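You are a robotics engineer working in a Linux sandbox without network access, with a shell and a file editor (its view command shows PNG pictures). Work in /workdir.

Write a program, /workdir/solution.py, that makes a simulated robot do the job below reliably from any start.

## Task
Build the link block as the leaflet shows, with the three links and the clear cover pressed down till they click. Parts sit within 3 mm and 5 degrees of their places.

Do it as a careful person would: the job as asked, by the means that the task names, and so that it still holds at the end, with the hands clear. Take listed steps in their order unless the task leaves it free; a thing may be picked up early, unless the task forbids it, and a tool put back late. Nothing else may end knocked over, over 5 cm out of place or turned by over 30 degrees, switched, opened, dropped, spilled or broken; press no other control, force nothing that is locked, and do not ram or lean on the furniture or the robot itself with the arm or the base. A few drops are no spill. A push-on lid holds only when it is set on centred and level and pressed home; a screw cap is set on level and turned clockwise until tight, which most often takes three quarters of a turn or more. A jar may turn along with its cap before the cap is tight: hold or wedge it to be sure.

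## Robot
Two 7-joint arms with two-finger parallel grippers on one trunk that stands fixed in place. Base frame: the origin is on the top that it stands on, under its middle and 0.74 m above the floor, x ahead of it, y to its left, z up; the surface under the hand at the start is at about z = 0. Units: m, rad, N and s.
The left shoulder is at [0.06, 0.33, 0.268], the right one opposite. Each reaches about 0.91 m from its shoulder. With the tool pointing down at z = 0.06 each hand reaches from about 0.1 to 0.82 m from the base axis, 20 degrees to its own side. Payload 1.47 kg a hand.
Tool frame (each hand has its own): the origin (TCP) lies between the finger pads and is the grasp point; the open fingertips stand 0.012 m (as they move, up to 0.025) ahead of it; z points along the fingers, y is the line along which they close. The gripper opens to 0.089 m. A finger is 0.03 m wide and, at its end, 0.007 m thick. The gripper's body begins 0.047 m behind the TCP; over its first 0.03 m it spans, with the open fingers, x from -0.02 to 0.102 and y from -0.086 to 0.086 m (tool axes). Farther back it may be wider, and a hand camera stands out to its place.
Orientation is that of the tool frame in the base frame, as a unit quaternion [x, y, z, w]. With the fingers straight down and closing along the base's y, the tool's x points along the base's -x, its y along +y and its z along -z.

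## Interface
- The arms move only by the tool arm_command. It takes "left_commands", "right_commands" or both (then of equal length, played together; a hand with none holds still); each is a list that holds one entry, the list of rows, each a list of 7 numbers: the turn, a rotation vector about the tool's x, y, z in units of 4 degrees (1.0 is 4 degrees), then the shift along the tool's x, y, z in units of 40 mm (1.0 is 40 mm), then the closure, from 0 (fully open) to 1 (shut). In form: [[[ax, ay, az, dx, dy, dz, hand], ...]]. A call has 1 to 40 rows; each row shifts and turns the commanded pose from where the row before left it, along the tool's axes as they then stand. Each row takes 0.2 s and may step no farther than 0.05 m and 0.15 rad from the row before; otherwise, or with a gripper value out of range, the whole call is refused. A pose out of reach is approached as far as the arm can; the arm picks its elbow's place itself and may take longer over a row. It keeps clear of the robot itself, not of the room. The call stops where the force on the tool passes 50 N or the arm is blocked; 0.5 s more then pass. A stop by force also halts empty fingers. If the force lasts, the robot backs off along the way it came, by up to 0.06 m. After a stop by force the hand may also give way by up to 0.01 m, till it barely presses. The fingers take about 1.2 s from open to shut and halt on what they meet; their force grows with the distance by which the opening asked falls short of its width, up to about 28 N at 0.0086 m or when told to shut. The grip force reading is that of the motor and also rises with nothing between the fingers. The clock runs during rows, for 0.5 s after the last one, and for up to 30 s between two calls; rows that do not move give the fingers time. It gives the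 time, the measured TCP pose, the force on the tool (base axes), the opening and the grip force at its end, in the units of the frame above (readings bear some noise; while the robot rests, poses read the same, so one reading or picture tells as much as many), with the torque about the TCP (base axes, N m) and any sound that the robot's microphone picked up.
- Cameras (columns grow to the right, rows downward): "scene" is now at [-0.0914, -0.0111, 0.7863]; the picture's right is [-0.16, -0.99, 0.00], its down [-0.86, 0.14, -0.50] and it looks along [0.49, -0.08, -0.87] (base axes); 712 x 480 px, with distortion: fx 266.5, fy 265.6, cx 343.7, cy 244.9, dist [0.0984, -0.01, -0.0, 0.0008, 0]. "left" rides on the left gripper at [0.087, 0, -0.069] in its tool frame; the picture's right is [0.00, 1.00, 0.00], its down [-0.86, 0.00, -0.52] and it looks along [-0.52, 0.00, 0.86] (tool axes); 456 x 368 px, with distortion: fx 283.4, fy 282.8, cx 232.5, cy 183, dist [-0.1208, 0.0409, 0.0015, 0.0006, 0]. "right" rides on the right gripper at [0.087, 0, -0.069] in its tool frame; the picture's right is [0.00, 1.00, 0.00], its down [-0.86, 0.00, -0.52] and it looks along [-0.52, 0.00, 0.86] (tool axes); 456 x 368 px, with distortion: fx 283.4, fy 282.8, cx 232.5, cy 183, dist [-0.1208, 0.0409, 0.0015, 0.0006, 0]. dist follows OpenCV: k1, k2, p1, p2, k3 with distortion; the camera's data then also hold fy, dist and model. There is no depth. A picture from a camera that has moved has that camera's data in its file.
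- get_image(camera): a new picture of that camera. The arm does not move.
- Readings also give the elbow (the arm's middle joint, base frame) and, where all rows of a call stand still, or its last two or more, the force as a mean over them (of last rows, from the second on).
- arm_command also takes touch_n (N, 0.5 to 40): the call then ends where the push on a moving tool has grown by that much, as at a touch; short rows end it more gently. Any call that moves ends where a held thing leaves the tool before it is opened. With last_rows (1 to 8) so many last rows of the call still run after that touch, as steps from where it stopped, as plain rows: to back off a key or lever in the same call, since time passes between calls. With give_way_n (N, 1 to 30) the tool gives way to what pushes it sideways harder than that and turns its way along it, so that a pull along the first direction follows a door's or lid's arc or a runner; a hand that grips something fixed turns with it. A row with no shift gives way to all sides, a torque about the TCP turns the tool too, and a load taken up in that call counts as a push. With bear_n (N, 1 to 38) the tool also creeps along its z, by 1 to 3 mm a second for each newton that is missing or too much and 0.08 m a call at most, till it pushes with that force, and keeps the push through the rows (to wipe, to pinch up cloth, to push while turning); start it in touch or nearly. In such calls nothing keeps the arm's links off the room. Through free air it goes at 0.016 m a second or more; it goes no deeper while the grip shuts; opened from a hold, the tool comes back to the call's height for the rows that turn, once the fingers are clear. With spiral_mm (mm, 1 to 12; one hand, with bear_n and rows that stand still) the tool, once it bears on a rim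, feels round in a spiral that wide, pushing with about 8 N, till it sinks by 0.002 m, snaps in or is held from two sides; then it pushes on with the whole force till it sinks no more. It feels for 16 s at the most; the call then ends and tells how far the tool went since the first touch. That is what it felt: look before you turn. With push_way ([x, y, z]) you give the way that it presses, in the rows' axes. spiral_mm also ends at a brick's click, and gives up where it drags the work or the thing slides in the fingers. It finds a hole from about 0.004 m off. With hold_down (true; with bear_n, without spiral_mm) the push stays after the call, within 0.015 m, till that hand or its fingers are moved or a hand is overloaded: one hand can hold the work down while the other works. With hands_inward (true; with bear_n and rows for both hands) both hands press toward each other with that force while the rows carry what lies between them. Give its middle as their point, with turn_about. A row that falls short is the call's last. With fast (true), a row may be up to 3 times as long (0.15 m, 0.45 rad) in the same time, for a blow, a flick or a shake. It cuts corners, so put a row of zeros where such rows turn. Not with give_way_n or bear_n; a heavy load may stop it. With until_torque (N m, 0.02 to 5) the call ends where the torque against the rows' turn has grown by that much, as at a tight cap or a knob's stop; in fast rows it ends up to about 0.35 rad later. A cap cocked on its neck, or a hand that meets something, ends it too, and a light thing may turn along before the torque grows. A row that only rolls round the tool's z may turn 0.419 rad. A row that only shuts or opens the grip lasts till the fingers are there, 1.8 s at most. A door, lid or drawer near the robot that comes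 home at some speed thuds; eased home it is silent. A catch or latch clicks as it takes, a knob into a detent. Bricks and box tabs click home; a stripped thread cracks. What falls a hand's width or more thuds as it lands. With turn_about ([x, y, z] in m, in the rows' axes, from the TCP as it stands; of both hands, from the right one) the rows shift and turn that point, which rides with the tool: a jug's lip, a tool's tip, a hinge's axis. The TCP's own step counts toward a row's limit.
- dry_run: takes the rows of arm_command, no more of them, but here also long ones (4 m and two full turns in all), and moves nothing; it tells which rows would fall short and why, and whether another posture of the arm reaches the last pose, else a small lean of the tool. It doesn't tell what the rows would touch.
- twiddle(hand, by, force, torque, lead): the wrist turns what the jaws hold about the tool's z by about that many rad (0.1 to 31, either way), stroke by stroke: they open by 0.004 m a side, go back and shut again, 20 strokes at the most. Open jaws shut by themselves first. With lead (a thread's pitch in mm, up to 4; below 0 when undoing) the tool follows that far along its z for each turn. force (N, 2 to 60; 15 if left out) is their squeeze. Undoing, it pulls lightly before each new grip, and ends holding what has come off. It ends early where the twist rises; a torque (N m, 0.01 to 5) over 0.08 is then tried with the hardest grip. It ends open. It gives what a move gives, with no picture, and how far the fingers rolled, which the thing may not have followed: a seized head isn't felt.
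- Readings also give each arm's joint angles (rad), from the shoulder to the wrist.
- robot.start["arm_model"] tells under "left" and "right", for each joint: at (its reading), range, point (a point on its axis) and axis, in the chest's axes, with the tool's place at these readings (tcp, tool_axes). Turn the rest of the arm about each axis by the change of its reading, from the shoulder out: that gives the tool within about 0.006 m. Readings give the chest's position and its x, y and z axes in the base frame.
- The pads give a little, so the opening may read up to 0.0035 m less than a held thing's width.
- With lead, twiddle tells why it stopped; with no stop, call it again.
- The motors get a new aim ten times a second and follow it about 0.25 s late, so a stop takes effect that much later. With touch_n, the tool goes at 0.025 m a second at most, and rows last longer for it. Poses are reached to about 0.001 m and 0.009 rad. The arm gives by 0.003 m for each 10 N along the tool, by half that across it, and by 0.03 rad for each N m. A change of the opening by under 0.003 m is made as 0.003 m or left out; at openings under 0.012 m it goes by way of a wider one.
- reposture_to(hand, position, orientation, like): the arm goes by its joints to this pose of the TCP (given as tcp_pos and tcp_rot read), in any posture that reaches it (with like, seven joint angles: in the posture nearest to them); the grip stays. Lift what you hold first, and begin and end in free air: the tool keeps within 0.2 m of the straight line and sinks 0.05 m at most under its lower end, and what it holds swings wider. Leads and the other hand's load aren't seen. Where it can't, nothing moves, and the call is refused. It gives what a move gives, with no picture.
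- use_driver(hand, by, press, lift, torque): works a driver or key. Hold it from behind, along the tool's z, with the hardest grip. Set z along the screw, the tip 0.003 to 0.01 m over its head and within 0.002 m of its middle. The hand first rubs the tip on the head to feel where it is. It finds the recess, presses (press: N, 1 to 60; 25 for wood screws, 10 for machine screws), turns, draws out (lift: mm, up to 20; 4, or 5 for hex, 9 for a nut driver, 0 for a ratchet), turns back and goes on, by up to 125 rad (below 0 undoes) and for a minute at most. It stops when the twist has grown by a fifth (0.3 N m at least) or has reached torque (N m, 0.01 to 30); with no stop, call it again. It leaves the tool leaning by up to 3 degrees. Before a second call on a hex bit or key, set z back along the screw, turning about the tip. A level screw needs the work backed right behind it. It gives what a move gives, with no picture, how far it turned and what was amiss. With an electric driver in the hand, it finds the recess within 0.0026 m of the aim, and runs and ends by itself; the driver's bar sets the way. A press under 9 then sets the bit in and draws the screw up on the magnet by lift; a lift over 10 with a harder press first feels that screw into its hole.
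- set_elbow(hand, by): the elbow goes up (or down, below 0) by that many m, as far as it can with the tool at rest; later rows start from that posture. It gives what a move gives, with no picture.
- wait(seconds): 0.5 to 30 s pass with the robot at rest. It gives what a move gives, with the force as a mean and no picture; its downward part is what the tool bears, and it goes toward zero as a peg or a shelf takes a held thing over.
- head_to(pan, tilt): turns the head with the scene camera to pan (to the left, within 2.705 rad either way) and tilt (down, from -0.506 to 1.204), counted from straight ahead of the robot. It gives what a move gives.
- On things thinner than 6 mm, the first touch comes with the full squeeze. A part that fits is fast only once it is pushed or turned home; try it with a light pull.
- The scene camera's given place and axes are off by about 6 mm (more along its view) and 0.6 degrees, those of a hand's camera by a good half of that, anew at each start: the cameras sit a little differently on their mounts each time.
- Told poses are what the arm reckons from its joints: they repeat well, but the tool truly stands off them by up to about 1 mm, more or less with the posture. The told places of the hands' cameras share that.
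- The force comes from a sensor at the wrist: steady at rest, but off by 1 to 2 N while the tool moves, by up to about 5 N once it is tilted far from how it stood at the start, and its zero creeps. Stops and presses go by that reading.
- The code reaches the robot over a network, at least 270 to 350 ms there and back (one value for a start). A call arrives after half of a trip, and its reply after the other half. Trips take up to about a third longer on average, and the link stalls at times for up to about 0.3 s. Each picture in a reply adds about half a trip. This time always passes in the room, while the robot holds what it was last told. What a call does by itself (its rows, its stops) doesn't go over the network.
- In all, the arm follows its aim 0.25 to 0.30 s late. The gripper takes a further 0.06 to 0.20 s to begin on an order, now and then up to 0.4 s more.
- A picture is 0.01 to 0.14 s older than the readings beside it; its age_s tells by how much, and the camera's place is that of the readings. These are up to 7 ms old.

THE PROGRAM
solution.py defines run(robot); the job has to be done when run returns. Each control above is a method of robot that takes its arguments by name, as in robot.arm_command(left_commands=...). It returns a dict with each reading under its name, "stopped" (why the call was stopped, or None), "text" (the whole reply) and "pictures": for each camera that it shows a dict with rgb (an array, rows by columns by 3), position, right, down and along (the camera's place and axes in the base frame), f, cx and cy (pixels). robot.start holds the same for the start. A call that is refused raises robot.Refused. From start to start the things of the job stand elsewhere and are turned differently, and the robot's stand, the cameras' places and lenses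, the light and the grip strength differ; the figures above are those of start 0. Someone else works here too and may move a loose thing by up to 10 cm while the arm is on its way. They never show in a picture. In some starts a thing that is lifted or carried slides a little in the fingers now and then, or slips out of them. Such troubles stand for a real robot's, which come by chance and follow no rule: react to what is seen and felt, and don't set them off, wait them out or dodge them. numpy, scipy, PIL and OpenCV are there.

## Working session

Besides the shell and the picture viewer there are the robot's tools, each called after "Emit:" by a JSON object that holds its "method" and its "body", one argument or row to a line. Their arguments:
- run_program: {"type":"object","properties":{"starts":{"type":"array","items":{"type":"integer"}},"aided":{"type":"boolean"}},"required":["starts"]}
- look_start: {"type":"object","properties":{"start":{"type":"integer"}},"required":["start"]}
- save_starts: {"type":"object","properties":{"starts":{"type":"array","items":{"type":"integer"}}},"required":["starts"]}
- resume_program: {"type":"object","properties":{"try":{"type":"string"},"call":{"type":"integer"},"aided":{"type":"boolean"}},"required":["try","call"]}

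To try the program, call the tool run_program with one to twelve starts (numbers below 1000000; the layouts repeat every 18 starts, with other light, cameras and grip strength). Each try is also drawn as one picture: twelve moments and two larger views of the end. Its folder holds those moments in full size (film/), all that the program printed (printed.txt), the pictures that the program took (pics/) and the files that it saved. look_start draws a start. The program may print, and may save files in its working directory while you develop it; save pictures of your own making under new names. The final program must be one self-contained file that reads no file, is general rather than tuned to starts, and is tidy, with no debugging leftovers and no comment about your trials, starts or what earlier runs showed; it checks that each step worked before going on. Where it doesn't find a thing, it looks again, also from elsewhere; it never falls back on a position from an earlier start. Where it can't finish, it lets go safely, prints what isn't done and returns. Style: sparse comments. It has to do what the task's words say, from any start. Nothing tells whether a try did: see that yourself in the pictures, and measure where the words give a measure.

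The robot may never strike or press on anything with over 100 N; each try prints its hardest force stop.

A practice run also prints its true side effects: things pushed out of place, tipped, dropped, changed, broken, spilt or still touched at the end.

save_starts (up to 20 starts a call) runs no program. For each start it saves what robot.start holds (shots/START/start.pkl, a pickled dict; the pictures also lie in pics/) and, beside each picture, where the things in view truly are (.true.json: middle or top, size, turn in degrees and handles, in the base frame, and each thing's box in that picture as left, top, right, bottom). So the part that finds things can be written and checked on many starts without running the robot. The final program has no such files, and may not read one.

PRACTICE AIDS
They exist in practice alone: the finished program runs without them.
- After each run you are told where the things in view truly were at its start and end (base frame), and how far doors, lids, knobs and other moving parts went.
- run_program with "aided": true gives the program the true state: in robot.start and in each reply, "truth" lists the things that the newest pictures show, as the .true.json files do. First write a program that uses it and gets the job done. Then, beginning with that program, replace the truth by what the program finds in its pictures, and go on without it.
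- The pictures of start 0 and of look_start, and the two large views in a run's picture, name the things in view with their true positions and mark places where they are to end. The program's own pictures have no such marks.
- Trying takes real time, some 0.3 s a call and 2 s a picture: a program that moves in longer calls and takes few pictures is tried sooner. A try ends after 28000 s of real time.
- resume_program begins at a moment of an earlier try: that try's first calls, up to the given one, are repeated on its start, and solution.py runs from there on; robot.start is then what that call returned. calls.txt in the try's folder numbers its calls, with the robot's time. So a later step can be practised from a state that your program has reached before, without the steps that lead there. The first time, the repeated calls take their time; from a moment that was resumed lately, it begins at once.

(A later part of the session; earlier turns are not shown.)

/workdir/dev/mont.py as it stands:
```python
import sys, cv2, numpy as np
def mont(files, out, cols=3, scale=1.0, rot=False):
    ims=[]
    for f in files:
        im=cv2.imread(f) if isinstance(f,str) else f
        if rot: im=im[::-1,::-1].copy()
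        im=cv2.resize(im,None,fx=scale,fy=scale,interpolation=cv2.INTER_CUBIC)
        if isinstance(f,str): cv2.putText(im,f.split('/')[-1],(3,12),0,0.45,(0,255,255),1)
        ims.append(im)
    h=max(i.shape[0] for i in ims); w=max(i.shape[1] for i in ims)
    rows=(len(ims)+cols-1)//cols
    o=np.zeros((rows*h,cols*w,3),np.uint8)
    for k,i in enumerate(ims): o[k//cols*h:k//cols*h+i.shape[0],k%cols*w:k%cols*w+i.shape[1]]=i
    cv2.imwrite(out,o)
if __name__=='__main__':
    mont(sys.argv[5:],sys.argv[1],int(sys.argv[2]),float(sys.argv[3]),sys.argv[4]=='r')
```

```bash
cd /workdir; cat dev/p5_job.py
```

```text
# ---------------------------------------------------------------- grips

class Grip:
    """The tool's pose in a part's frame: the fingers come along way, close along across, and reach to the point."""

    def __init__(self, point, way, across, width, lean, offset, cost):
        frame = shift(*np.array(point) * MM)
        frame[:3, :3] = np.array([np.cross(across, way), across, way]).T
        corner = 0.015 if lean < 0 else -0.015
        self.width, self.opening = width * MM, (width + 16) * MM
        self.pose = (frame @ shift(corner * (1 - abs(lean) / 45) + offset * MM) @ turn("y", lean)
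                     @ shift(-corner, 0, -fingertip(self.width)))
        self.tag = f"{'TSB'[int(way[2]) + 1]}{width:.0f}{'+' if sum(across) > 0 else '-'}" + (f"/{lean}" if lean else "") + (f"o{offset}" if offset else "")  # DEV
        self.from_top = way[2] < 0 and abs(lean) < 40
        self.cost = cost + abs(lean) / 25 + abs(offset) / 12 + 4 * (not self.from_top)


def grips(points, way, across, width, leans=(0, -15, 15, -30, 30), offsets=(0,), cost=0.0):
    """Grips with the camera on either side; those from the side also come from the opposite one."""
    mirrors = [(1, 1, 1)] + [(-1, -1, 1)] * bool(points[0] or points[1] or not way[2])
    return [Grip(np.multiply(points, mirror), np.multiply(way, mirror), side * np.array(across), width, lean, offset, cost)
            for mirror in mirrors for side in (1, -1) for lean in leans for offset in offsets]


X, Y, Z = np.eye(3)
GRIPS = {
    TERMINAL: (grips((0, 0, 34), -Z, Y, 16.4, (0, -15, 15), (0, -7, 7))
               + grips((0, 0, 37.5), -Z, X, 12, (0, -15, 15), (0, -7, 7), 0.5)
               + grips((0, 0, 28), -Z, Y, 16.4, (-30, 30, -38, 38), (0, -6, 6, -12, 12))
               + grips((0, 0, 28), -Z, X, 14.1, (-30, 30, -38, 38), (0, -6, 6, -12, 12), 0.5)
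               + grips((5, 0, 9), X, Y, 14) + grips((0, 5, 9), Y, X, 14)
               + grips((0, 0, 18), Z, X, 14) + grips((0, 0, 18), Z, Y, 14)),
    LINK: (grips((0, 0, 20), -Z, X, 14) + grips((5, 0, 10), X, Y, 62)
           + grips((5, 0, 37), X, Y, 44, cost=1) + grips((0, 0, 14), Z, X, 3)),
    BARRIER: grips((0, 0, 64), -Z, X, 4) + grips((1, 0, 30), X, Y, 68),
    COVER: (grips((0, 0, 92), -Z, X, 27.2, (0,)) + grips((0, 0, 92), -Z, Y, 27.2, (0,))
            + grips((0, 0, 88), -Z, X, 27.2, (-45, 45, -55, 55)) + grips((0, 0, 88), -Z, Y, 27.2, (-45, 45, -55, 55))
            + grips((82, 0, 26), Z, X, 2.5, (-45, 45, -35, 35, -55, 55), cost=2))}

STEPS = ([(TERMINAL, flat(x * MM, y * MM, 0.012, 90)) for x, y in HOLES]
         + [(LINK, shift(x * MM, 0, 0.048)) for x in (-52, 0, 52)]
         + [(BARRIER, shift(x * MM, 0, 0.012)) for x in (-26, 26)] + [(COVER, shift(0, 0, 0.0085))])
RIM = {TERMINAL: 0.016, LINK: 0.014, BARRIER: 0.016, COVER: 0.0195}
STATIONS = ((0.26, 0.05, 0.33, 0, -12), (0.28, 0.3, 0.33, 0, -12), (0.3, 0.42, 0.3, -90, -10),
            (0.32, 0.05, 0.33, 180, -10), (0.32, 0.3, 0.33, 180, -10))
STANDOFF = 0.06


def cheapest(options, extra):
    """The (cost, item) that costs least once the slowly computed extra is added."""
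    best = math.inf, None
    for cost, item in sorted(options, key=lambda option: option[0]):
        if cost >= best[0]:
            break
        best = min(best, (cost + extra(*item), item), key=lambda option: option[0])
    return best


def tightness(arm, poses, width, blocks):
    """A cost for how narrowly the hand passes along the poses; infinite if it does not."""
    if poses[0][2, 2] > -0.4:
        return math.inf
    spheres = carried([poses[0], *polyline(poses, step=0.015)], hand_spheres(width))
    if clearance(spheres, blocks).min() < 0.0005 or arm.trunk_room(spheres).min() < 0:
        return math.inf
    return max(0.0, 1.5 - clearance(spheres, blocks, -1.0).min() / 0.005)


def pinched(grip, part, tool, kind):
    """The part's pose in the tool's frame once the pads have centred it and laid it flat between them."""
    error = inverse(grip.pose) @ inverse(part) @ tool
    twist = rotvec(error) * (1 if kind is COVER else Y)
    return inverse(grip.pose @ shift(*error[:3, 3] * (1, 0, 1)) @ spin(twist))


# ---------------------------------------------------------------- the job

class Job:
    def __init__(self, robot):
        self.arms = left, right = Arm(robot, "left"), Arm(robot, "right")
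        left.other, right.other = right, left
        self.pillars = [Thing(PILLAR, shift(*arm.foot)) for arm in self.arms]
        self.furniture, self.loose, self.fitted = [], [], []
        self.base = None
        self.surveys = 0
        self.failures = {}

    def things(self, but=None):
        fitted = [Thing(kind, self.base.pose @ seat) for kind, seat in self.fitted]
        things = [*self.pillars, *self.furniture, self.base, *fitted, *self.loose]
        return [thing for thing in things if thing and thing is not but]

    def blocks(self, but=None):
        if not self.base:
            return np.array([box((450, 800), (-450, 300), (0, 270)).planes, box((0, 800), 800, (0, 130)).planes])
        return np.array([thing.block for thing in self.things(but) if thing.kind is not PILLAR])

    def holder(self):
        return next((arm for arm in self.arms if arm.held), None)

    # Getting about

    def visit(self, arm, poses):
        """Goes to the first of the poses that can be reached; tells whether there was one."""
        for pose in poses:
            try:
                arm.travel(pose, self.blocks())
                return True
            except NoWay:
                pass
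        return False

    def park(self, arm):
        if np.linalg.norm(arm.pose[:3, 3] - arm.parking) > 0.03:
            yaws = heading(-arm.pose[:3, 0]), 0, arm.side * 90, 180
            self.visit(arm, [pointing_down(arm.parking, yaw) for yaw in yaws])

    def withdraw(self, arm):
        """Takes the hand straight up until it and its load are clear of everything."""
        blocks = self.blocks()
        for height in (0, 0.025, 0.05, 0.08, 0.12):
            poses = line(arm.aim, raised(arm.aim, height))
            trace = arm.trace(arm.joints, poses)
            if trace is not None and arm.passable(trace[-1], blocks):
                if height:
                    arm.follow(poses)
                return

    def look_around(self, arm, point, height, first_yaw, count=3):
        views = []
        way = 90 if math.cos(math.radians(first_yaw + 90)) > 0 else -90
        for index in range(4):
            pose = pointing_down((*point[:2], height), first_yaw + way * index) @ shift(-0.01 if index % 2 else 0.02)
            if len(views) < count and self.visit(arm, [pose, raised(pose, 0.05)]):
                views.append(arm.look())
        return views

    # Seeing

    def survey(self):
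        """Looks over the whole table with both hands and finds everything that is not yet fitted."""
        views = []
        dx, dy, dyaw = ((0, 0, 0), (-0.02, 0.06, 35), (0.01, -0.06, -35))[self.surveys % 3]
        self.surveys += 1
        for arm in self.arms:
            self.park(arm.other)
            for x, y, z, yaw, lean in STATIONS:
                y += dy + 0.1 * (arm.side < 0 and y > 0.1)
                if self.visit(arm, [pointing_down((x + dx, arm.side * y, z), arm.side * (yaw + dyaw), lean)]):
                    views.append(arm.look())
        self.find_base(views)
        self.loose = []
        for kind in RESTS:
            seats = [seat for other, seat in STEPS[len(self.fitted):] if other is kind]
            count = len(seats) - any(arm.held.kind is kind for arm in self.arms if arm.held)
            if count > 0:
                hints = [self.base.pose @ seats[0]] if kind is STEPS[len(self.fitted)][0] else []
                known = [thing for thing in self.things() if thing.kind is not COVER]
                self.loose += find(kind, views, known, count, hints)
        note('survey', [(t.kind.name[0], round(t.score, 2), (t.middle * 1000).round().tolist(), round(angle_between(t.pose[:3, 2], UP))) for t in self.loose])  # DEV

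    def find_base(self, views):
        leaflet = find_large(LEAFLET, views, self.pillars, 1)
        boards = find_large(BOARD, views, self.pillars + leaflet, 2)
        bases = find_large(BASE, views, self.pillars + leaflet, 1)
        note('large', [(t.kind.name, round(float(t.score), 2)) for t in leaflet + boards + bases])  # DEV
        if not leaflet or not bases:
            raise Trouble("the leaflet or the base is not to be seen")
        base, before = bases[0], self.base
        if before and base.pose[:3, 0] @ before.pose[:3, 0] < 0:
            base.pose = base.pose @ turn("z", 180)
        self.base, self.furniture = base, leaflet + boards
        if not all(arm.calibrated for arm in self.arms):
            self.calibrate(views)
        refine([base, *boards], views, (5, 5, 0, 0, 0, 2), (6, 3, 2, 1.5), self.things())

    def calibrate(self, views):
        """Finds from the base how each hand's camera sits on its mount, and which side bears the label."""
        close = []
        things = [self.base] + [thing for thing in self.furniture if thing.kind is BOARD]
        others = [thing for thing in self.things() if thing not in things]
        freedom = dict(spread=(10, 10, 0, 0, 0, 3), others=others, lens=(4, 4, 8, 0.5, 0.5, 0.5))
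        for arm in self.arms[::-1]:
            own = [view for view in views if view.arm is arm]
            refine(things, own, reaches=(10, 6, 3), **freedom)
            self.park(arm.other)
            near = self.look_around(arm, self.base.middle, 0.13, heading(self.base.pose[:3, 1]))
            refine(things, own + near, reaches=(6, 3, 2, 1.5), **freedom)
            note('calibrated', arm.name, fixstr(arm.camera_fix), len(near), near and support(self.base, near))  # DEV
            if len(near) < 2 or support(self.base, near)[0] < 0.45:
                raise Trouble("the base does not show clearly")
            close += near
        contrast = label_contrast(self.base, close + views)
        note('label', contrast)  # DEV
        if contrast < 0:
            self.base.pose = self.base.pose @ turn("z", 180)
        for arm in self.arms:
            arm.calibrated = True

    def check_base(self, arm, view):
        others = self.things() + ([Thing(arm.held.kind, arm.pose @ arm.held.pose)] if arm.held else [])
        others.remove(self.base)
        base = Thing(BASE, self.base.pose)
        refine([base], [view], (4, 4, 0, 0, 0, 2), (7, 4, 2, 1.5), others)
        note('  base', delta(self.base.pose, base.pose), np.round(support(base, [view], others), 2))  # DEV
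        if support(base, [view], others)[0] < 0.4:
            raise Trouble("the base is not where it was")
        self.base.pose = base.pose

    def check_part(self, part, views):
        others = self.things(part)
        again = Thing(part.kind, part.pose)
        spread = (3, 3, 2, 2, 2, 4) if len(views) > 2 else (3, 3, 0, 0, 0, 8)
        refine([again], views, spread, (7, 4, 2, 1.5), others)
        note('  part', delta(part.pose, again.pose), round(quality(again, views, others), 2))  # DEV
        if quality(again, views, others) < 0.85 * SURE[part.kind]:
            raise Trouble(f"the {part.kind.name} is not where it was")
        part.pose = again.pose

    def check_hold(self, arm, view):
        """Measures how the part sits between the fingers."""
        if arm.width < arm.grip.width - 0.0024:
            arm.held = None
            raise Trouble("the part has left the fingers")
        part = Thing(arm.held.kind, arm.pose @ arm.held.pose)
        spread = (1, 0, 1, 1, 2, 1) if part.kind is COVER else (1, 0, 1, 0, 2, 0)
        refine([part], [view], spread, (4, 2, 1.5), axes=arm.pose[:3, :3])
        note('  hold', delta(arm.pose @ arm.held.pose, part.pose, arm.pose), np.round(support(part, [view]), 2), round(quality(part, [view]), 2))  # DEV

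    # Choosing

    def seat_way(self, arm, grip, kind, seat):
        """The cost of bringing a part so gripped to its seat, and the better way round to do it."""
        if not grip.from_top:
            return math.inf, None
        blocks, options = self.blocks(), []
        for angle in (0, 180):
            place = seat @ turn("z", angle)
            tool = self.base.pose @ place @ grip.pose
            path = [raised(tool, self.hover(place)), tool]
            twist = 0.002 * gap(arm.pose, tool)[1]
            options.append((twist + tightness(arm, path, grip.width + 0.003, blocks), (path, place)))
        cost, choice = cheapest(options, lambda path, place: arm.effort(path, blocks, grip.width))
        return cost, choice and choice[1]

    def hover(self, seat):
        """How far over its seat a part hangs clear of all that is fitted."""
        tops = [place[2, 3] + kind.high[2] for kind, place in self.fitted]
        return max([0.05, *tops]) + 0.016 - seat[2, 3]

    def choose(self, parts, seat):
        """The arm, part and grip that serve best for the seat, or with no seat for setting it down."""
        options, onward = [], {}
        for part in parts:
            blocks = self.blocks(part)
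            for arm, grip in itertools.product(self.arms, GRIPS[part.kind]):
                tool = part.pose @ grip.pose
                path = [backed(tool, STANDOFF), tool]
                cost = (grip.cost + tightness(arm, path, grip.opening, blocks) + 2 * self.failures.get((arm, grip), 0)
                        + 8 * max(0.0, -arm.side * tool[1, 3] - 0.03) + 0.5 * np.linalg.norm(tool[:2, 3] - arm.foot))
                options.append((cost, (arm, part, grip, path, blocks)))

        def extra(arm, part, grip, path, blocks):
            cost = arm.effort(path + [raised(path[-1], 0.045)], blocks, grip.opening)
            if cost < math.inf and (arm, grip) not in onward:
                if seat is None or part.kind is COVER and not grip.from_top:
                    onward[arm, grip] = self.resting_way(arm, Thing(part.kind, inverse(grip.pose)), grip)[0]
                else:
                    onward[arm, grip] = min(4.0, self.seat_way(arm, grip, part.kind, seat)[0]) * grip.from_top
            return cost + onward.get((arm, grip), 0)

        cost, choice = cheapest(options, extra)
        if not choice:
            return None
        note('choose', choice[1].kind.name, choice[0].name, 'cost %.2f' % cost, 'grip', choice[2].tag, (choice[1].middle * 1000).round())  # DEV
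        return choice[:3]

    def make_room(self, kind):
        """Moves away the nearest loose part that may be in the fingers' way."""
        wanted = [part for part in self.loose if part.kind is kind]
        rooms = [(clearance(carried([part.pose], kind.filling), np.array([other.block]), -1.0)[0], index)
                 for part in wanted for index, other in enumerate(self.loose) if other.kind is not kind]
        for room, index in sorted(rooms):
            other = self.loose[index]
            choice = self.choose([other], None) if room < 0.05 else None
            if choice:
                self.take(*choice)
                return self.set_down(choice[0])
        raise Trouble(f"no {kind.name} is seen that can be taken")

    # Handling

    def take(self, arm, part, grip):
        self.park(arm.other)
        self.failures[arm, grip] = self.failures.get((arm, grip), 0) + 1
        views = self.look_around(arm, part.middle, 0.2, 0) if part.kind is COVER else []
        if views:
            self.check_part(part, views)
        tool = part.pose @ grip.pose
        arm.set_width(grip.opening)
        arm.travel(backed(tool, STANDOFF), self.blocks(), [tool, raised(tool, 0.045)])
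        self.check_part(part, views + [arm.look()])
        self.close_on(arm, part, grip)
        self.loose.remove(part)
        arm.move(raised(arm.aim, 0.045))
        self.withdraw(arm)
        self.check_hold(arm, arm.look())
        self.failures[arm, grip] -= 1

    def close_on(self, arm, part, grip):
        tool = part.pose @ grip.pose
        arm.move(backed(tool, 0.035))
        if arm.feel(tool, 7):
            arm.move(backed(arm.aim, 0.04))
            raise Trouble(f"a finger met something beside the {part.kind.name}")
        arm.set_width(0.0)
        note('  grip', 'w %.1f' % (arm.width * 1000), delta(tool, arm.pose, tool), arm.force)  # DEV
        if not -0.0018 < arm.width - grip.width < 0.0022:
            arm.set_width(grip.opening)
            arm.move(backed(arm.aim, 0.04))
            raise Trouble(f"the fingers did not close right on the {part.kind.name}")
        arm.held, arm.grip, arm.misses = Thing(part.kind, pinched(grip, part.pose, arm.pose, part.kind)), grip, 0

    def let_go(self, arm, room):
        """Opens the fingers and returns the part that they held."""
        part = Thing(arm.held.kind, arm.pose @ arm.held.pose)
        arm.held = None
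        arm.set_width(min(arm.grip.width + room, FULL_WIDTH))
        return part

    def hand_over(self, giver, seat):
        """Passes the part to the other hand, which takes it from its top; tells whether there was a way."""
        taker, kind = giver.other, giver.held.kind
        hand = np.vstack([hand_spheres(giver.width), hand_spheres(giver.width + 0.012)])
        options = []
        for grip in GRIPS[kind]:
            relative = giver.held.pose @ grip.pose
            spheres = carried([relative, backed(relative, 0.03)], hand_spheres(grip.opening))
            if grip.from_top and grip.cost < 1 and sphere_gap(spheres, hand).min() > 0.004:
                cost = grip.cost + self.seat_way(taker, grip, kind, seat)[0]
                options += [(cost + extra, (grip, meeting)) for extra, meeting in meetings(giver, relative)]
        blocks = self.blocks()

        def effort(grip, meeting):
            tool = meeting @ giver.held.pose @ grip.pose
            cost = giver.effort([meeting, backed(meeting, STANDOFF)], blocks, giver.width, False)
            if cost < math.inf:
                cost += taker.effort([backed(tool, STANDOFF), tool], blocks, grip.opening, False)
            return cost

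        for _ in range(6):
            cost, choice = cheapest(options, effort)
            if not choice:
                break
            options = [option for option in options if option[1] is not choice]
            grip, meeting = choice
            note('meeting', 'cost %.2f' % cost, 'grip', grip.tag, meeting[:3, 3] * 1000, meeting[:3, 2].round(2).tolist())  # DEV
            try:
                giver.travel(meeting, blocks, [backed(meeting, STANDOFF)])
                self.check_hold(giver, giver.look())
                part = Thing(kind, giver.pose @ giver.held.pose)
                tool = part.pose @ grip.pose
                taker.set_width(grip.opening)
                taker.travel(backed(tool, STANDOFF), blocks, [tool])
            except NoWay:
                self.park(taker)
                continue
            view = taker.look()
            before = part.pose  # DEV
            refine([part], [view], (1.5, 1.5, 1.5, 1, 1, 1), (7, 4, 2, 1.5))
            note('  offered', delta(before, part.pose, tool), np.round(support(part, [view]), 2))  # DEV
            self.close_on(taker, part, grip)
            self.let_go(giver, 0.012)
            giver.move(backed(giver.aim, STANDOFF))
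            self.check_hold(taker, taker.look())
            return True
        return False

    def resting_way(self, arm, held, grip):
        """The cost of setting the part on a free spot, upright if it can be, and the tool's pose there."""
        kind, blocks = held.kind, self.blocks()
        spots = [(*board.pose[:2, 3], 0.018) for board in self.furniture if board.kind is BOARD and kind is COVER]
        spots += [(x, y, 0.0) for x in np.arange(0.22, 0.46, 0.055) for y in np.arange(-0.35, 0.41, 0.05)]
        tilts = [turn("x", 0), turn("x", 90), turn("x", -90)] if kind is COVER else [
            turn("x", 0), turn("y", 90), turn("y", -90), turn("x", 90), turn("x", -90), turn("x", 180)]
        for rank, tilt in enumerate(tilts):
            rest = tilt @ shift(*-kind.middle)
            rest = raised(rest, -apply(rest, kind.corners)[:, 2].min())
            if (rest @ inverse(held.pose))[2, 2] > -0.5:
                continue
            options = []
            for spot, yaw in itertools.product(spots, range(0, 360, 45)):
                pose = flat(*spot, yaw) @ rest
                if clearance(carried([raised(pose, 0.016)], kind.filling), blocks)[0] > 0.0135:
                    tool = pose @ inverse(held.pose)
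                    cost = 3 * abs(spot[1] - 0.6 * arm.foot[1]) + 3 * abs(spot[0] - 0.32) + (kind is COVER and not spot[2])
                    options.append((cost, ([raised(tool, 0.04), tool, backed(tool, STANDOFF)],)))

            def effort(path):
                cost = tightness(arm, path, grip.opening, blocks)
                return cost if cost == math.inf else cost + arm.effort(path, blocks, grip.opening)

            cost, choice = cheapest(options, effort)
            if choice:
                return cost + 3 * bool(rank), choice[0][1]
        return math.inf, None

    def set_down(self, arm):
        self.park(arm.other)
        tool = self.resting_way(arm, arm.held, arm.grip)[1]
        if tool is None:
            raise Trouble(f"there is no free spot for the {arm.held.kind.name}")
        note('set down', arm.name, tool[:3, 3] * 1000, tool[:3, 2].round(2).tolist())  # DEV
        arm.travel(raised(tool, 0.04), self.blocks(), [tool, backed(tool, STANDOFF)])
        self.check_hold(arm, arm.look())
        arm.feel(raised(tool, -0.006), 5)
        note('  touch %.1f' % (1000 * (arm.pose[2, 3] - tool[2, 3])))  # DEV
        part = self.let_go(arm, 0.016)
        part.pose = tool @ inverse(arm.pose) @ part.pose
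        self.loose.append(part)
        arm.move(backed(arm.aim, STANDOFF))

    def insert(self, arm, seat):
        """Brings the held part to its seat and presses it home."""
        kind = arm.held.kind
        self.park(arm.other)

        def height():
            return (arm.pose @ arm.held.pose)[2, 3] - seat[2, 3]

        def tool(over):
            return raised(self.base.pose @ seat @ inverse(arm.held.pose), over)

        hover = self.hover(seat)
        arm.travel(tool(hover), self.blocks(), [tool(0)])
        view = arm.look()
        self.check_hold(arm, view)
        self.check_base(arm, view)
        arm.misses += 1
        arm.heard = ""
        arm.move(tool(hover - 0.008))
        met = arm.feel(tool(RIM[kind] + 0.004), 6)
        note('  above', met, delta(tool(RIM[kind] + 0.004), arm.pose))  # DEV
        if not met:
            arm.feel(tool(-0.004), 10)
        note('  touch %.1f' % (1000 * height()), delta(tool(0), arm.pose), arm.force)  # DEV
        if abs(height() - RIM[kind]) < 0.005:
            reply = arm.press(10, 1, spiral_mm=4)
            note('  spiral %.1f' % (1000 * height()), delta(tool(0), arm.pose), tail(reply))  # DEV
        if height() < RIM[kind] - 0.005 and (kind in (LINK, COVER) or height() > 0.002):
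            for newtons in (22, 26, 30) if kind in (LINK, COVER) else (15,):
                if "snap" not in arm.heard:
                    arm.press(newtons, 6)
                    note('  press %.1f' % (1000 * height()), arm.force, arm.heard)  # DEV
        if height() > 0.005:
            arm.move(raised(arm.pose, hover - height()))
            return False
        clicked = "snap" in arm.heard
        part = self.let_go(arm, 0.016 if kind is COVER else 0.008)
        arm.move(raised(arm.pose, 0.05))
        view = arm.look()
        self.check_base(arm, view)
        part.pose = self.base.pose @ seat
        refine([part], [view], (0, 3, 0, 0, 0, 0) if kind is LINK else (0, 0, 3, 0, 0, 6), (5, 3, 1.5), self.things(), self.base.pose[:3, :3])
        note('  seated', delta(self.base.pose @ seat, part.pose, self.base.pose), round(quality(part, [view], self.things()), 2), clicked)  # DEV
        self.fitted.append((kind, seat))
        return True

    def fit(self, kind, seat):
        """Gets one part of a kind into the seat, whatever state things are in."""
        doubt, troubles = not self.fitted, 0
        for _ in range(24):
            try:
                if doubt:
                    self.survey()
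                    doubt = False
                arm = self.holder()
                place = self.seat_way(arm, arm.grip, kind, seat)[1] if arm and arm.held.kind is kind and arm.misses < 3 else None
                if not arm:
                    choice = self.choose([part for part in self.loose if part.kind is kind], seat)
                    self.take(*choice) if choice else self.make_room(kind)
                elif place is not None:
                    if self.insert(arm, place):
                        return True
                elif arm.held.kind is not kind or kind is COVER or arm.misses or not self.hand_over(arm, seat):
                    self.set_down(arm)
            except Trouble as trouble:
                print(f"{kind.name}: {trouble}")
                note('TROUBLE', trouble)  # DEV
                troubles, doubt = troubles + 1, True
                for arm in self.arms:
                    if arm.held and arm.width < arm.grip.width - 0.0024:
                        arm.held = None
                    arm.aim = arm.pose
                    self.withdraw(arm)
                if troubles > 7:
                    break
        return False

    def run(self):
        for arm in self.arms:
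            arm.move(raised(arm.aim, max(0.01, 0.33 - arm.aim[2, 3])))
        for kind, seat in STEPS:
            if not self.fit(kind, seat):
                break
        for arm in self.arms:
            self.park(arm)
        missing = [kind.name for kind, _ in STEPS[len(self.fitted):]]
        print("Not fitted: " + ", ".join(missing) if missing else "The link block is built.")


def meetings(giver, relative):
    """Poses of the giver's tool in mid air, with costs, such that the other tool comes from its own side."""
    along = unit(Z - relative[:3, 2])
    up = -(Z + relative[:3, 2])
    up = unit(up if np.linalg.norm(up) > 0.1 else np.cross(Y, along))
    frame = np.eye(4)
    frame[:3, :3] = np.array([along, np.cross(up, along), up]).T
    return [(abs(yaw) / 60 + abs(roll) / 90 + 10 * (0.36 - x),
             flat(x, 0, 0.3, yaw - 90 * giver.side) @ turn("x", roll) @ inverse(frame))
            for x in (0.36, 0.3) for yaw in (0, -30, 30, -60, 60) for roll in (0, -30, 30, -60, 60, -90, 90)]


def run(robot):
    robot = Logged(robot)  # DEV
    Job(robot).run()
```

```bash
cd /workdir; cat dev/fake.py; cat dev/t2.sh; cat dev/rp.py; cat dev/t_d.py; ls runs | tail -12
```

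```text
import os,sys,json,glob,time,pickle
os.makedirs('/workdir/tmp/fake',exist_ok=True); os.chdir('/workdir/tmp/fake')
exec(compile(open('/workdir/solution.py').read(),'/workdir/solution.py','exec'))
KINDS={'link block base':BASE,'black parts board':BOARD,'large fork terminal':TERMINAL,'copper link':LINK,'blue barrier':BARRIER,'clear cover':COVER,'link block leaflet':LEAFLET}
def layout(s):
    if os.path.exists('/workdir/dev/layouts.pkl'): return pickle.load(open('/workdir/dev/layouts.pkl','rb'))[s]
def make():
    out={}
    for s in range(18):
        T=[]
        for f in sorted(glob.glob(f'/workdir/shots/{s}/pics/*.true.json')):
            j=json.load(open(f)); T+=j if isinstance(j,list) else j.get('things',j)
        for f in glob.glob('/workdir/runs/007*/data.pkl')+glob.glob('/workdir/runs/013*/data.pkl'):
            if int(f.split('start')[1].split('/')[0])%18==s: T+=pickle.load(open(f,'rb'))['truth']
        U=[]
        for t in T:
            if 'centre' in t and not any(t['name']==u['name'] and np.linalg.norm(np.subtract(t['centre'],u['centre']))<0.005 for u in U): U.append(t)
        out[s]=U
    pickle.dump(out,open('/workdir/dev/layouts.pkl','wb'))
def things_of(s,rng=None):
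    out=[]
    for t in layout(s):
        if t['name'] not in KINDS: continue
        k=KINDS[t['name']]; tilt=t.get('tilt',0); yaw=t['yaw']
        if rng is not None and k in (TERMINAL,) : yaw=rng.uniform(0,360)
        R=np.eye(4) if tilt<10 else turn('y',tilt) if k is LINK else turn('x',tilt)
        out.append(Thing(k,flat(*t['centre'],yaw)@R@shift(*-k.middle)))
    return out
class Fake:
    class Refused(Exception): pass
    def __init__(s,n):
        s.start=pickle.load(open(f'/workdir/shots/{n}/start.pkl','rb')); s.t=0; s.grip=0
        s.A={h:Arm(s,h) for h in('left','right')}; s.swings=0; s.bad=[]
        for a in s.A.values(): a.pose=a.aim=a.chain(a.joints)[0][0]
        s.start.update(s.reply())
    def reply(s):
        r=dict(stopped=None,text='',time_s=s.t)
        for h,a in s.A.items():
            P=a.chain(a.joints)[0][0]
            r.update({h+'_tcp_pos':P[:3,3].tolist(),h+'_tcp_rot':Rotation.from_matrix(P[:3,:3]).as_quat().tolist(),h+'_joint angles':a.joints.tolist(),h+'_gripper_width':a.width,h+'_ft_force':[0,0,0],h+'_ft_torque':[0,0,0]})
        return r
    def arm_command(s,left_commands=None,right_commands=None,**kw):
        a=s.A['left' if left_commands else 'right']
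        for row in (left_commands or right_commands)[0]:
            assert np.linalg.norm(row[3:6])*0.04<=0.05 and np.radians(np.linalg.norm(row[:3])*4)<=0.15
            a.aim=a.aim@shift(*np.array(row[3:6])*0.04)@spin(np.radians(np.array(row[:3])*4))
            j,ok=a.solve(a.aim,a.joints,8); a.joints=j[0]
            if not ok[0] or a.slack(a.joints)<0: s.bad.append((_STATE['n'],a.name,a.joints.round(2).tolist()))
            a.width=s.grip if row[6]==1 else FULL_WIDTH*(1-row[6]); s.t+=0.2
        s.t+=0.9
        r=s.reply()
        if 'bear_n' in kw: r['heard']='snap'
        return r
    def reposture_to(s,hand,position,orientation,like):
        a=s.A[hand]; a.aim=shift(*position); a.aim[:3,:3]=Rotation.from_quat(orientation).as_matrix()
        s.t+=2+abs(a.joints-like).max(); a.joints=a.solve(a.aim,like,8)[0][0]; s.swings+=1
        return s.reply()
class FakeJob(Job):
    def survey(s):
        if s.base: return
        s.base=[t for t in s.T if t.kind is BASE][0]; s.furniture=[t for t in s.T if t.kind in(BOARD,LEAFLET)]; s.loose=[t for t in s.T if t.kind in RESTS]
        for arm in s.arms[::-1]:
            s.park(arm.other); n=len(s.look_around(arm,s.base.middle,0.13,heading(s.base.pose[:3,1])))
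            if n<3: print('   few base views',arm.name,n)
    def check_part(s,*a): pass
    check_base=check_hold=check_part
    def close_on(s,arm,part,grip):
        s.fake.grip=grip.width; s.used.append(f'{part.kind.name[0]}{arm.name[0].upper()}:{grip.tag}'); Job.close_on(s,arm,part,grip)
    def fit(s,kind,seat):
        if not any(t.kind is kind for t in s.loose) and s.base: s.fitted.append((kind,seat)); s.used.append('-'); return True
        return Job.fit(s,kind,seat)
Arm.look=lambda s:1
def refine(*a,**k): pass
def support(*a,**k): return (1,1)
def quality(*a,**k): return 1
def go(n,seed=None):
    global _NOTES
    _NOTES=open(f'notes{n}.txt','w'); _STATE['n']=0
    f=Fake(n); j=FakeJob(Logged(f)); j.fake=f; j.T=things_of(n,None if seed is None else np.random.default_rng(seed+n)); j.used=[]
    t=time.time(); j.run()
    print(n,'cpu %.0f sim %.0f swings %d'%(time.time()-t,f.t,f.swings),' '.join(j.used),f.bad[:2],flush=True)
if __name__=='__main__':
    if not os.path.exists('/workdir/dev/layouts.pkl'): make()
    ns=eval(sys.argv[2]) if len(sys.argv)>2 else range(18)
    for n in list(ns)[int(sys.argv[1])::2]: go(n,int(sys.argv[3]) if len(sys.argv)>3 else None)
export OMP_NUM_THREADS=1; f=$1; shift; python $f 0 "$@" > /tmp/o0 2>&1 & python $f 1 "$@" > /tmp/o1 2>&1; wait; cat /tmp/o0 /tmp/o1
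# replay helper: calls(run) -> list of (n,name,kw,reply); view(run,n)
import os,sys,pickle,glob,time
sys.path.insert(0,'/workdir/dev')
from mont import mont
exec(compile(open('/workdir/solution.py').read(),'/workdir/solution.py','exec'))
def note(*a): print(*a)
def calls(run):
    f=open(glob.glob(f'/workdir/runs/{run}*/replies.pkl')[0],'rb'); out=[]
    while True:
        try: out.append(pickle.load(f))
        except (EOFError,pickle.UnpicklingError): return out
class R0:
    def __init__(s,start): s.start=start
class Replay:
    def __init__(s,run):
        s.C=calls(run); s.dir=glob.glob(f'/workdir/runs/{run}*/')[0]; s.fix={}
        for l in open(s.dir+'notes.txt'):
            if 'calibrated' in l:
                t=[float(x) for x in l.split('[')[1].split(']')[0].split()]; r=eval('['+l.split('[')[2].split(']')[0]+']')
                s.fix[l.split()[2]]=shift(*np.array(t)*MM)@spin(np.radians(r))
        s.A={h:Arm(R0(s.C[0][2]),h) for h in('left','right')}; s.A['left'].other,s.A['right'].other=s.A['right'],s.A['left']
        for h,a in s.A.items(): a.camera_fix=s.fix.get(h,np.eye(4))
    def at(s,n):
        r=next(c[2] for c in s.C[n::-1] if isinstance(c[2],dict) and 'left_tcp_pos' in c[2])
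        for a in s.A.values(): a.read(r)
    def view(s,n):
        s.at(n); h=s.C[n][1]['camera']; p=s.C[n][2]['pictures'][h]; v=View(p,s.A[h]); v.raw=p['rgb']; return v
def draw(v,things,z=2,crop=None):
    im=cv2.resize(v.raw[...,::-1],None,fx=z,fy=z,interpolation=cv2.INTER_CUBIC)
    for t in things:
        p,r,o,s=v.edges(t,bodies_near(t,things),2)
        if not len(p): continue
        h=(s*np.exp(-.5*(o/.8)**2)).max(1)
        for (x,y),g in zip(v.project(p),h):
            cv2.circle(im,(int((x+.5)*z*8-4),int((y+.5)*z*8-4)),7,(255,255,0) if g>.4 else (255,0,255),-1,cv2.LINE_AA,3)
    if crop is not None:
        x0,x1,y0,y1=crop; im=im[y0*z:y1*z,x0*z:x1*z]
    return im[::-1,::-1].copy()
if __name__=='__main__':
    R=Replay(sys.argv[1]); ims=[]
    crop=eval(sys.argv[5]) if len(sys.argv)>5 else None
    for n in eval(sys.argv[2]):
        if n>=len(R.C) or R.C[n][0]!='get_image': continue
        im=draw(R.view(n),[],2,crop); cv2.putText(im,f"{n} {R.C[n][1]['camera']}",(3,24),0,0.9,(0,255,255),2); ims.append(im)
    mont(ims,'/workdir/tmp/v.png',int(sys.argv[3]),float(sys.argv[4])/2)
exec(open('/workdir/dev/rp.py').read().split("if __name__")[0])
def curve(part,view,direction,ds):
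    out=[]
    for d in ds:
        t=Thing(part.kind,shift(*direction*d*MM)@part.pose)
        p,rates,o,s=view.edges(t,[],2)
        w=np.minimum(abs(rates@direction)/1000,1)
        h=(s*np.exp(-.5*(o/.8)**2)).max(1,initial=0)
        out.append((w*h).sum()/(w.sum()+1))
    return np.array(out)
def holds(R):
    kind=tag=None
    for l in open(R.dir+'notes.txt'):
        w=l.split()
        if w[1]=='choose': kind=[k for k in GRIPS if k.name==w[2]][0]; tag=w[7]; nxt=tag
        if w[1]=='meeting': nxt=w[5]
        if w[1]=='grip': tag=nxt
        if w[1]=='hold': yield int(w[0].split('/')[0]),kind,tag
if __name__=='__main__':
  ds=np.arange(-4,15,0.5)
  for run in sys.argv[1:]:
    R=Replay(run); row=[]
    for n,kind,tag in holds(R):
        if tag[0]!='T' or '/45' in tag or '/55' in tag or '/-45' in tag: continue
        v=R.view(n); g=[g for g in GRIPS[kind] if g.tag==tag][0]
        part=Thing(kind,v.tool@inverse(g.pose))
        c=curve(part,v,-part.pose[:3,2],ds); i=c.argmax(); far=abs(ds-ds[i])>1.6
        row.append(f'{n}{kind.name[0]} {ds[i]:.1f}:{c[i]:.2f}/{c[far].max():.2f}')
    print(run,' | '.join(row))
013_start22
013_start24
013_start25
013_start27
013_start28
013_start29
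013_start33
013_start34
014_start36
014_start39
014_start41
014_start48
```

```bash
cd /workdir; cat runs/014_start41/notes.txt | cut -c1-200
```

```text
24/58 large [('leaflet', 0.87), ('board', 0.77), ('board', 0.7), ('base', 0.78)]
30/69 calibrated right [-1.8  0.3  2. ] [0.15, 0.27, -0.2] 3 (np.float64(0.7752035864010465), 1304)
38/94 calibrated left [-0.9 -3.   4.6] [0.02, -0.06, -0.24] 3 (np.float64(0.6802706301001118), 1304)
38/94 label -1.29
38/94 survey [('t', np.float64(1.49), [262.0, 75.0, 29.0], 0), ('t', np.float64(1.48), [229.0, 294.0, 25.0], 0), ('t', np.float64(1.47), [440.0, 160.0, 25.0], 0), ('t', np.float64(1.44), [346.0, 9.0, 
38/94 choose terminal left cost 0.14 grip T16+ [221.  96.  25.]
41/126   part (-0.7 0.3 0.0|0.0 0.0 -1.9) 1.49
44/132   grip w 16.0 (0.2 0.2 -0.8|0.2 0.4 0.1) [0.5 0.1 0.3]
46/134   hold (-0.1 -0.0 -0.1|0.0 -0.5 -0.0) [  0.5 119. ] 1.22
48/137   hold (-0.1 0.0 0.5|0.0 -0.7 -0.0) [  0.3 118. ] 1.08
48/137   base (-1.8 1.7 0.0|0.0 0.0 0.4) [  0.7 426. ]
50/141   above False (0.6 -0.3 0.5|-0.0 -0.1 0.1)
51/144   touch 0.9 (0.3 -0.6 0.9|-0.3 0.0 -0.5) [-0.6 -2.1  0.3]
54/146   base (0.4 0.0 0.0|0.0 0.0 -0.1) [  0.7 434. ]
54/146   seated (0.0 0.0 0.1|0.0 0.0 -3.1) 1.24 False
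54/146 choose terminal left cost 0.16 grip T16+ [262.  75.  29.]
57/153   part (-0.8 0.5 0.0|0.0 0.0 3.3) 1.58
60/159   grip w 16.4 (-0.2 0.2 0.2|0.2 -0.2 -0.0) [ 0.5 -0.2  0.3]
62/160   hold (-0.1 -0.0 -0.5|-0.0 0.3 0.0) [  0.4 120. ] 1.14
64/164   hold (0.4 -0.0 -0.4|-0.0 0.6 -0.0) [  0.4 120. ] 1.14
64/164   base (-1.0 -0.3 0.0|0.0 0.0 0.0) [  0.7 446. ]
66/169   above False (0.3 0.1 0.2|-0.2 0.0 0.1)
67/171   touch -0.3 (0.5 -0.3 -0.3|0.3 -0.2 -0.4) [1.9 1.7 5. ]
71/175   base (-0.2 -0.1 0.0|0.0 0.0 -0.0) [  0.7 403. ]
71/175   seated (0.0 0.0 -1.1|0.0 0.0 -0.3) 1.53 False
71/175 choose terminal left cost 0.21 grip T16- [440. 160.  25.]
74/184   part (1.1 0.7 0.0|0.0 0.0 0.8) 1.53
77/190   grip w 16.4 (-0.4 -0.0 0.1|0.0 -0.1 -0.3) [ 0.6  0.3 -0.2]
79/191   hold (-0.0 0.0 0.1|-0.0 -0.3 -0.0) [  0.5 120. ] 1.3
81/195   hold (-0.2 -0.0 -0.5|-0.0 -0.1 0.0) [  0.5 120. ] 1.28
81/195   base (0.3 -0.0 0.0|0.0 0.0 0.1) [  0.8 393. ]
83/199   above False (-0.5 0.3 -0.7|0.1 0.4 0.1)
84/201   touch -0.5 (0.3 -0.5 -0.5|0.0 -0.2 0.1) [-0.8  2.4  4.8]
88/206   base (0.1 -0.1 0.0|0.0 0.0 -0.0) [  0.7 392. ]
88/206   seated (0.0 0.0 -0.7|0.0 0.0 -1.7) 1.35 False
88/206 choose terminal left cost 0.22 grip T16+ [346.   9.  29.]
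91/212   part (-1.2 -1.5 0.0|0.0 0.0 4.4) 1.54
94/219   grip w 16.0 (0.3 0.7 -0.2|-0.1 -0.2 -0.3) [0.5 0.1 0.6]
96/220   hold (0.1 -0.0 0.8|0.0 -0.8 0.0) [  0.4 120. ] 1.14
98/223   hold (0.4 -0.0 1.1|0.0 -1.3 -0.0) [  0.4 120. ] 1.12
98/223   base (-0.3 0.1 0.0|0.0 0.0 -0.1) [  0.8 397. ]
100/228   above False (-1.0 -0.2 -0.1|-0.0 -0.1 -0.3)
101/230   touch 3.4 (-0.7 -0.5 3.4|-0.1 -0.1 0.4) [-0.9 -0.2  0.5]
102/232   press 3.3 [-3.7  4.9 15. ] 
106/237   base (-0.1 0.2 0.0|0.0 0.0 0.0) [  0.8 390. ]
106/237   seated (0.0 0.0 -0.4|0.0 0.0 0.4) 1.44 False
106/237 choose terminal left cost 0.75 grip T16+/-15 [216. 162.  25.]
109/244   part (-1.2 0.1 0.0|0.0 0.0 -8.9) 1.47
112/250   grip w 16.0 (0.0 -0.4 -0.2|0.0 0.3 -0.3) [ 0.1 -0.1  0.2]
114/251   hold (-0.2 -0.0 -0.3|0.0 -0.5 0.0) [  0.5 121. ] 1.3
116/255   hold (-0.2 -0.0 0.5|0.0 -0.9 0.0) [  0.6 121. ] 1.37
116/255   base (0.2 -0.2 0.0|0.0 0.0 -0.0) [  0.6 312. ]
118/259   above False (-0.6 -0.5 -0.5|-0.2 -0.0 -0.2)
119/261   touch 0.4 (0.5 -0.4 0.4|-0.2 0.1 -0.3) [-1.6  1.4  7.9]
123/266   base (0.1 -0.1 0.0|0.0 0.0 -0.0) [  0.6 304. ]
123/266   seated (0.0 0.0 -1.0|0.0 0.0 0.1) 1.48 False
123/266 choose terminal left cost 1.38 grip T16+/30 [229. 294.  25.]
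127/275   part (-0.0 0.1 0.0|0.0 0.0 4.4) 1.69
130/281   grip w 16.4 (0.3 -0.8 -0.1|-0.1 -0.3 -0.1) [-0.2 -0.6  0. ]
132/282   hold (-0.4 0.0 -0.5|0.0 0.1 -0.0) [  0.4 107. ] 1.2
135/287   hold (-0.1 -0.0 0.1|-0.0 0.3 0.0) [  0.4 107. ] 1.17
135/287   base (-0.5 0.1 0.0|0.0 0.0 0.0) [  0.9 211. ]
137/292   above False (-0.2 0.2 -1.1|-0.3 -0.0 -0.1)
138/294   touch -0.5 (-0.4 -0.4 -0.5|0.0 -0.1 -0.2) [-1.8 -0.5  5. ]
142/298   base (-0.0 0.2 0.0|0.0 0.0 0.0) [  0.9 191. ]
142/298   seated (0.0 0.0 -1.0|0.0 0.0 -0.6) 1.54 False
142/298 choose link left cost 0.77 grip T14+ [385. 151.  23.]
145/303   part (-0.5 0.3 0.0|-0.0 -0.0 -0.3) 1.45
148/309   grip w 14.0 (-0.3 -0.1 -0.2|-0.1 -0.1 0.1) [ 0.5 -0.6  0.2]
150/311   hold (0.3 0.0 0.1|0.0 1.3 0.0) [ 0.4 58. ] 0.67
153/314   hold (0.1 0.0 -0.0|0.0 0.4 -0.0) [ 0.2 58. ] 0.53
153/314   base (0.5 -0.2 0.0|0.0 0.0 0.0) [  0.8 352. ]
155/318   above False (0.1 -0.2 0.4|-0.1 -0.1 0.0)
156/320   touch 2.6 (0.0 -0.6 2.6|-0.1 -0.1 0.0) [-0.7  0.8  1.1]
157/322   press 1.3 [-7.1  8.9 20.2] snap
161/327   base (-0.2 0.2 0.0|0.0 0.0 -0.0) [  0.8 363. ]
161/327   seated (-0.0 -0.6 0.0|0.0 0.0 0.0) 1.41 True
161/327 choose link left cost 0.96 grip T14+ [385.  75.  23.]
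164/332   part (-0.8 2.2 0.0|-0.0 0.0 1.6) 1.41
167/338   grip w 14.4 (-0.0 -0.2 -0.3|0.3 0.1 0.3) [ 0.4 -2.   0.7]
169/340   hold (0.5 0.0 0.6|0.0 1.9 0.0) [ 0.5 58. ] 0.7
171/343   hold (-0.4 -0.0 -0.1|-0.0 -0.1 -0.0) [ 0.2 58. ] 0.48
171/343   base (0.1 0.1 0.0|0.0 0.0 -0.0) [  0.8 365. ]
173/348   above False (0.8 0.5 0.2|-0.1 -0.3 0.2)
174/350   touch 1.9 (-0.5 -0.9 1.9|0.1 0.2 -0.3) [0.2 0.6 0.8]
175/352   press 0.6 [-4.4  9.4 22. ] snap
179/357   base (-0.1 -0.1 0.0|0.0 0.0 0.0) [  0.8 358. ]
179/357   seated (-0.0 -0.1 0.0|0.0 0.0 0.0) 1.38 True
179/357 choose link left cost 4.98 grip S62+ [407. 305.   7.]
182/363   part (0.7 0.3 0.0|0.0 -0.0 -0.5) 1.43
185/370   grip w 62.0 (0.1 0.3 -0.3|0.1 0.2 -0.1) [0.  0.3 0.5]
187/371   hold (0.0 -0.0 -0.0|-0.0 0.0 -0.0) [  0.5 104. ] 1.17
187/371 meeting cost 0.39 grip T14+ [360.   0. 300.] [0.0, -0.71, -0.71]
189/377   hold (-0.1 0.0 -0.9|-0.0 2.5 -0.0) [  0.7 104. ] 1.1
192/385   offered (0.9 0.6 0.4|0.4 -0.2 -0.0) [ 0.8 66. ]
195/391   grip w 14.0 (-0.4 -0.6 -0.7|-0.1 -0.1 -0.1) [0.2 1.9 1.5]
198/394   hold (-0.1 -0.0 -0.2|-0.0 1.0 -0.0) [ 0.3 58. ] 0.51
201/401   hold (-0.0 -0.0 0.0|0.0 0.9 0.0) [ 0.5 55. ] 0.67
201/401   base (2.2 -1.5 0.0|0.0 0.0 -0.2) [  0.8 357. ]
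203/404   above False (0.3 -0.1 -0.1|0.2 0.1 -0.2)
204/407   touch 1.4 (-0.2 0.3 1.4|-0.4 0.1 -0.2) [-2.4  0.5  1.9]
205/409   press 0.1 [-12.6  -3.   21.2] snap
209/413   base (0.3 0.2 0.0|0.0 0.0 0.1) [  0.8 334. ]
209/413   seated (0.0 -0.5 0.0|0.0 0.0 0.0) 1.31 True
209/413 choose barrier right cost 1.12 grip T4- [ 295. -463.   41.]
212/418   part (-0.6 -0.1 0.0|0.0 0.0 -0.4) 1.46
215/424   grip w 4.0 (-0.4 0.2 0.2|-0.1 0.1 -0.1) [-0.9  0.6  0.7]
217/425   hold (0.1 0.0 -0.1|-0.0 0.2 -0.0) [ 0.2 46. ] 0.65
219/430   hold (0.3 0.0 -0.1|0.0 0.3 0.0) [ 0.5 46. ] 0.94
219/430   base (-0.1 0.0 0.0|0.0 0.0 -0.1) [  0.8 342. ]
221/436   above False (-0.5 1.2 -0.3|0.3 0.0 -0.0)
222/438   touch 0.3 (0.1 0.6 0.3|0.3 0.0 -0.0) [-1.2  0.7  1.7]
225/442   base (-0.1 0.1 0.0|0.0 0.0 -0.0) [  0.7 350. ]
225/442   seated (0.0 0.0 -0.3|0.0 0.0 1.8) 0.91 False
225/442 choose barrier right cost 1.59 grip T4+ [ 296. -374.   42.]
228/449   part (-0.9 0.8 0.0|-0.0 -0.0 -0.1) 1.51
231/455   grip w 4.0 (-0.3 -0.9 0.2|0.3 -0.1 -0.3) [-0.4  0.7  0.7]
233/457   hold (0.1 -0.0 0.1|0.0 0.0 0.0) [ 0.6 40. ] 1.12
235/460   hold (0.2 0.0 0.1|-0.0 0.4 -0.0) [ 0.7 40. ] 1.13
235/460   base (-0.1 0.1 0.0|0.0 0.0 -0.1) [  0.8 293. ]
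237/465   above False (-0.6 0.2 0.1|-0.0 0.1 -0.1)
238/467   touch 6.8 (-0.5 0.6 6.8|-0.0 0.1 -0.1) [-1.2  0.7  1.6]
239/469   press 6.5 [-9.  -0.3 16.2] 
243/473   hold (-0.3 0.0 0.0|-0.0 -0.4 0.0) [ 0.5 46. ] 0.84
243/473   base (0.2 -0.1 0.0|0.0 0.0 -0.0) [  0.8 286. ]
245/479   above True (-0.8 0.8 1.3|-0.1 0.1 0.1)
245/479   touch 21.3 (-0.8 0.8 21.3|-0.1 0.1 0.1) [-1.9  0.8  1.3]
248/481   hold (-0.3 0.0 0.0|-0.0 0.2 -0.0) [ 0.4 40. ] 0.86
248/481   base (-0.1 -0.1 0.0|0.0 0.0 0.0) [  0.8 288. ]
250/487   above False (-0.7 0.7 -0.7|0.2 -0.1 -0.0)
251/489   touch 6.8 (-0.3 0.6 6.8|0.3 0.0 -0.0) [-2.4  0.8  1. ]
252/491   press 6.6 [-9.7 -1.  14.3] 
254/493 set down right [ 385.  -200.3   88.8] [0.0, -0.0, -1.0]
256/497   hold (-0.0 -0.0 -0.0|-0.0 -0.3 0.0) [ 0.6 48. ] 1.21
257/501   touch 6.7
259/504 choose barrier right cost 1.29 grip T4+ [ 385. -200.   37.]
262/506   part (-0.4 0.1 0.0|0.0 0.0 -0.0) 0.82
262/506 TROUBLE the barrier is not where it was
288/566 large [('leaflet', 0.87), ('board', 0.84), ('board', 0.8), ('base', 0.53)]
288/566 survey [('b', np.float64(1.52), [420.0, -200.0, 2.0], 90), ('c', np.float64(1.64), [437.0, -493.0, 62.0], 90)]
288/566 choose barrier right cost 4.66 grip S68- [ 420. -200.    2.]
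291/580   part (-0.3 -0.4 0.0|-0.0 0.0 0.0) 1.5
294/587   grip w 68.0 (0.1 0.1 0.6|-0.3 0.2 0.3) [-0.5  0.6  1. ]
296/588   hold (0.4 0.0 -0.7|-0.0 0.6 -0.0) [ 0.8 71. ] 1.59
296/588 meeting cost 1.01 grip T4+ [360.   0. 300.] [0.0, 0.71, -0.71]
299/593   hold (-1.0 -0.0 -0.5|0.0 -1.4 0.0) [ 0.6 69. ] 1.35
302/602   offered (0.1 1.0 0.1|0.3 -0.0 -0.4) [ 0.9 50. ]
305/608   grip w 4.0 (-0.2 -0.7 1.1|0.0 0.1 0.0) [-0.4 -0.2  0.2]
308/612   hold (-0.2 0.0 0.1|0.0 -0.4 -0.0) [ 0.1 47. ] 0.65
312/620   hold (0.1 -0.0 -0.1|0.0 0.2 0.0) [ 0. 47.] 0.62
312/620   base (-3.0 0.9 0.0|0.0 0.0 0.2) [  0.8 319. ]
314/626   above False (0.5 0.6 0.3|0.4 -0.0 0.1)
315/627   touch 17.0 (0.2 -0.5 17.0|-0.2 0.1 0.1) [-0.4  0.2  0.7]
316/639   spiral 2.1 (3.0 0.2 2.1|-0.7 -0.6 0.0) the left tool went since the first touch: [0.0024, 0.0003, -0.0149] | stopped in row 1 (left hand): it sank and bears again, or is held from two sides;
317/641   press 1.4 [-3.3  3.3 14.3] 
321/646   base (-0.1 0.1 0.0|0.0 0.0 0.0) [  0.7 307. ]
321/646   seated (0.0 0.0 0.6|0.0 0.0 -0.4) 1.52 False
321/646 choose cover right cost 7.78 grip T27-/55 [ 437. -493.   62.]
329/671   part (0.6 0.3 -1.5|-0.1 -0.3 -0.3) 1.56
332/676   part (-0.1 -0.1 0.3|0.1 0.1 -0.0) 1.49
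335/682   grip w 27.9 (-0.2 -0.0 0.3|0.3 -0.1 0.2) [-0.6 -0.1  0.4]
337/683   hold (0.9 0.4 -0.2|-0.4 -0.1 -0.3) [  0.6 203. ] 1.57
337/683 set down right [ 347.1 -412.2  132.5] [0.0, -0.82, -0.57]
339/688   hold (2.2 0.2 2.6|0.0 2.4 -0.3) [  0.6 197. ] 1.43
340/692   touch 2.9
342/695 choose cover right cost 0.26 grip T27+ [ 347. -421.   70.]
348/715   part (1.4 -0.6 1.0|0.2 0.4 0.2) 1.32
351/722   part (-0.1 -0.2 0.2|-0.2 -0.1 -0.1) 1.28
354/728   grip w 27.2 (-0.7 0.2 0.4|0.0 0.0 -0.0) [-0.6  1.   0.5]
356/730   hold (-0.3 0.0 -0.6|-0.0 -0.6 -0.2) [  0.5 182. ] 1.2
358/739   hold (0.7 -0.4 -0.0|0.4 -0.5 0.6) [  0.5 187. ] 1.15
358/739   base (1.8 4.2 0.0|0.0 0.0 -0.3) [  0.7 222. ]
360/744   above False (-0.9 -0.3 0.5|-0.0 0.1 -0.3)
361/746   touch 6.2 (-0.3 -0.4 6.2|0.1 0.2 0.2) [-0.6 -0.3 -1.3]
362/748   press 4.9 [ -6.4 -12.3  20. ] 
363/750   press 4.8 [ -8.5 -13.8  25.2] 
364/753   press 4.6 [ -9.  -15.   27.4] 
368/758   base (0.8 -4.8 0.0|0.0 0.0 0.0) [  0.7 201. ]
368/758   seated (0.0 0.0 2.0|0.0 0.0 -0.3) 1.44 False
```

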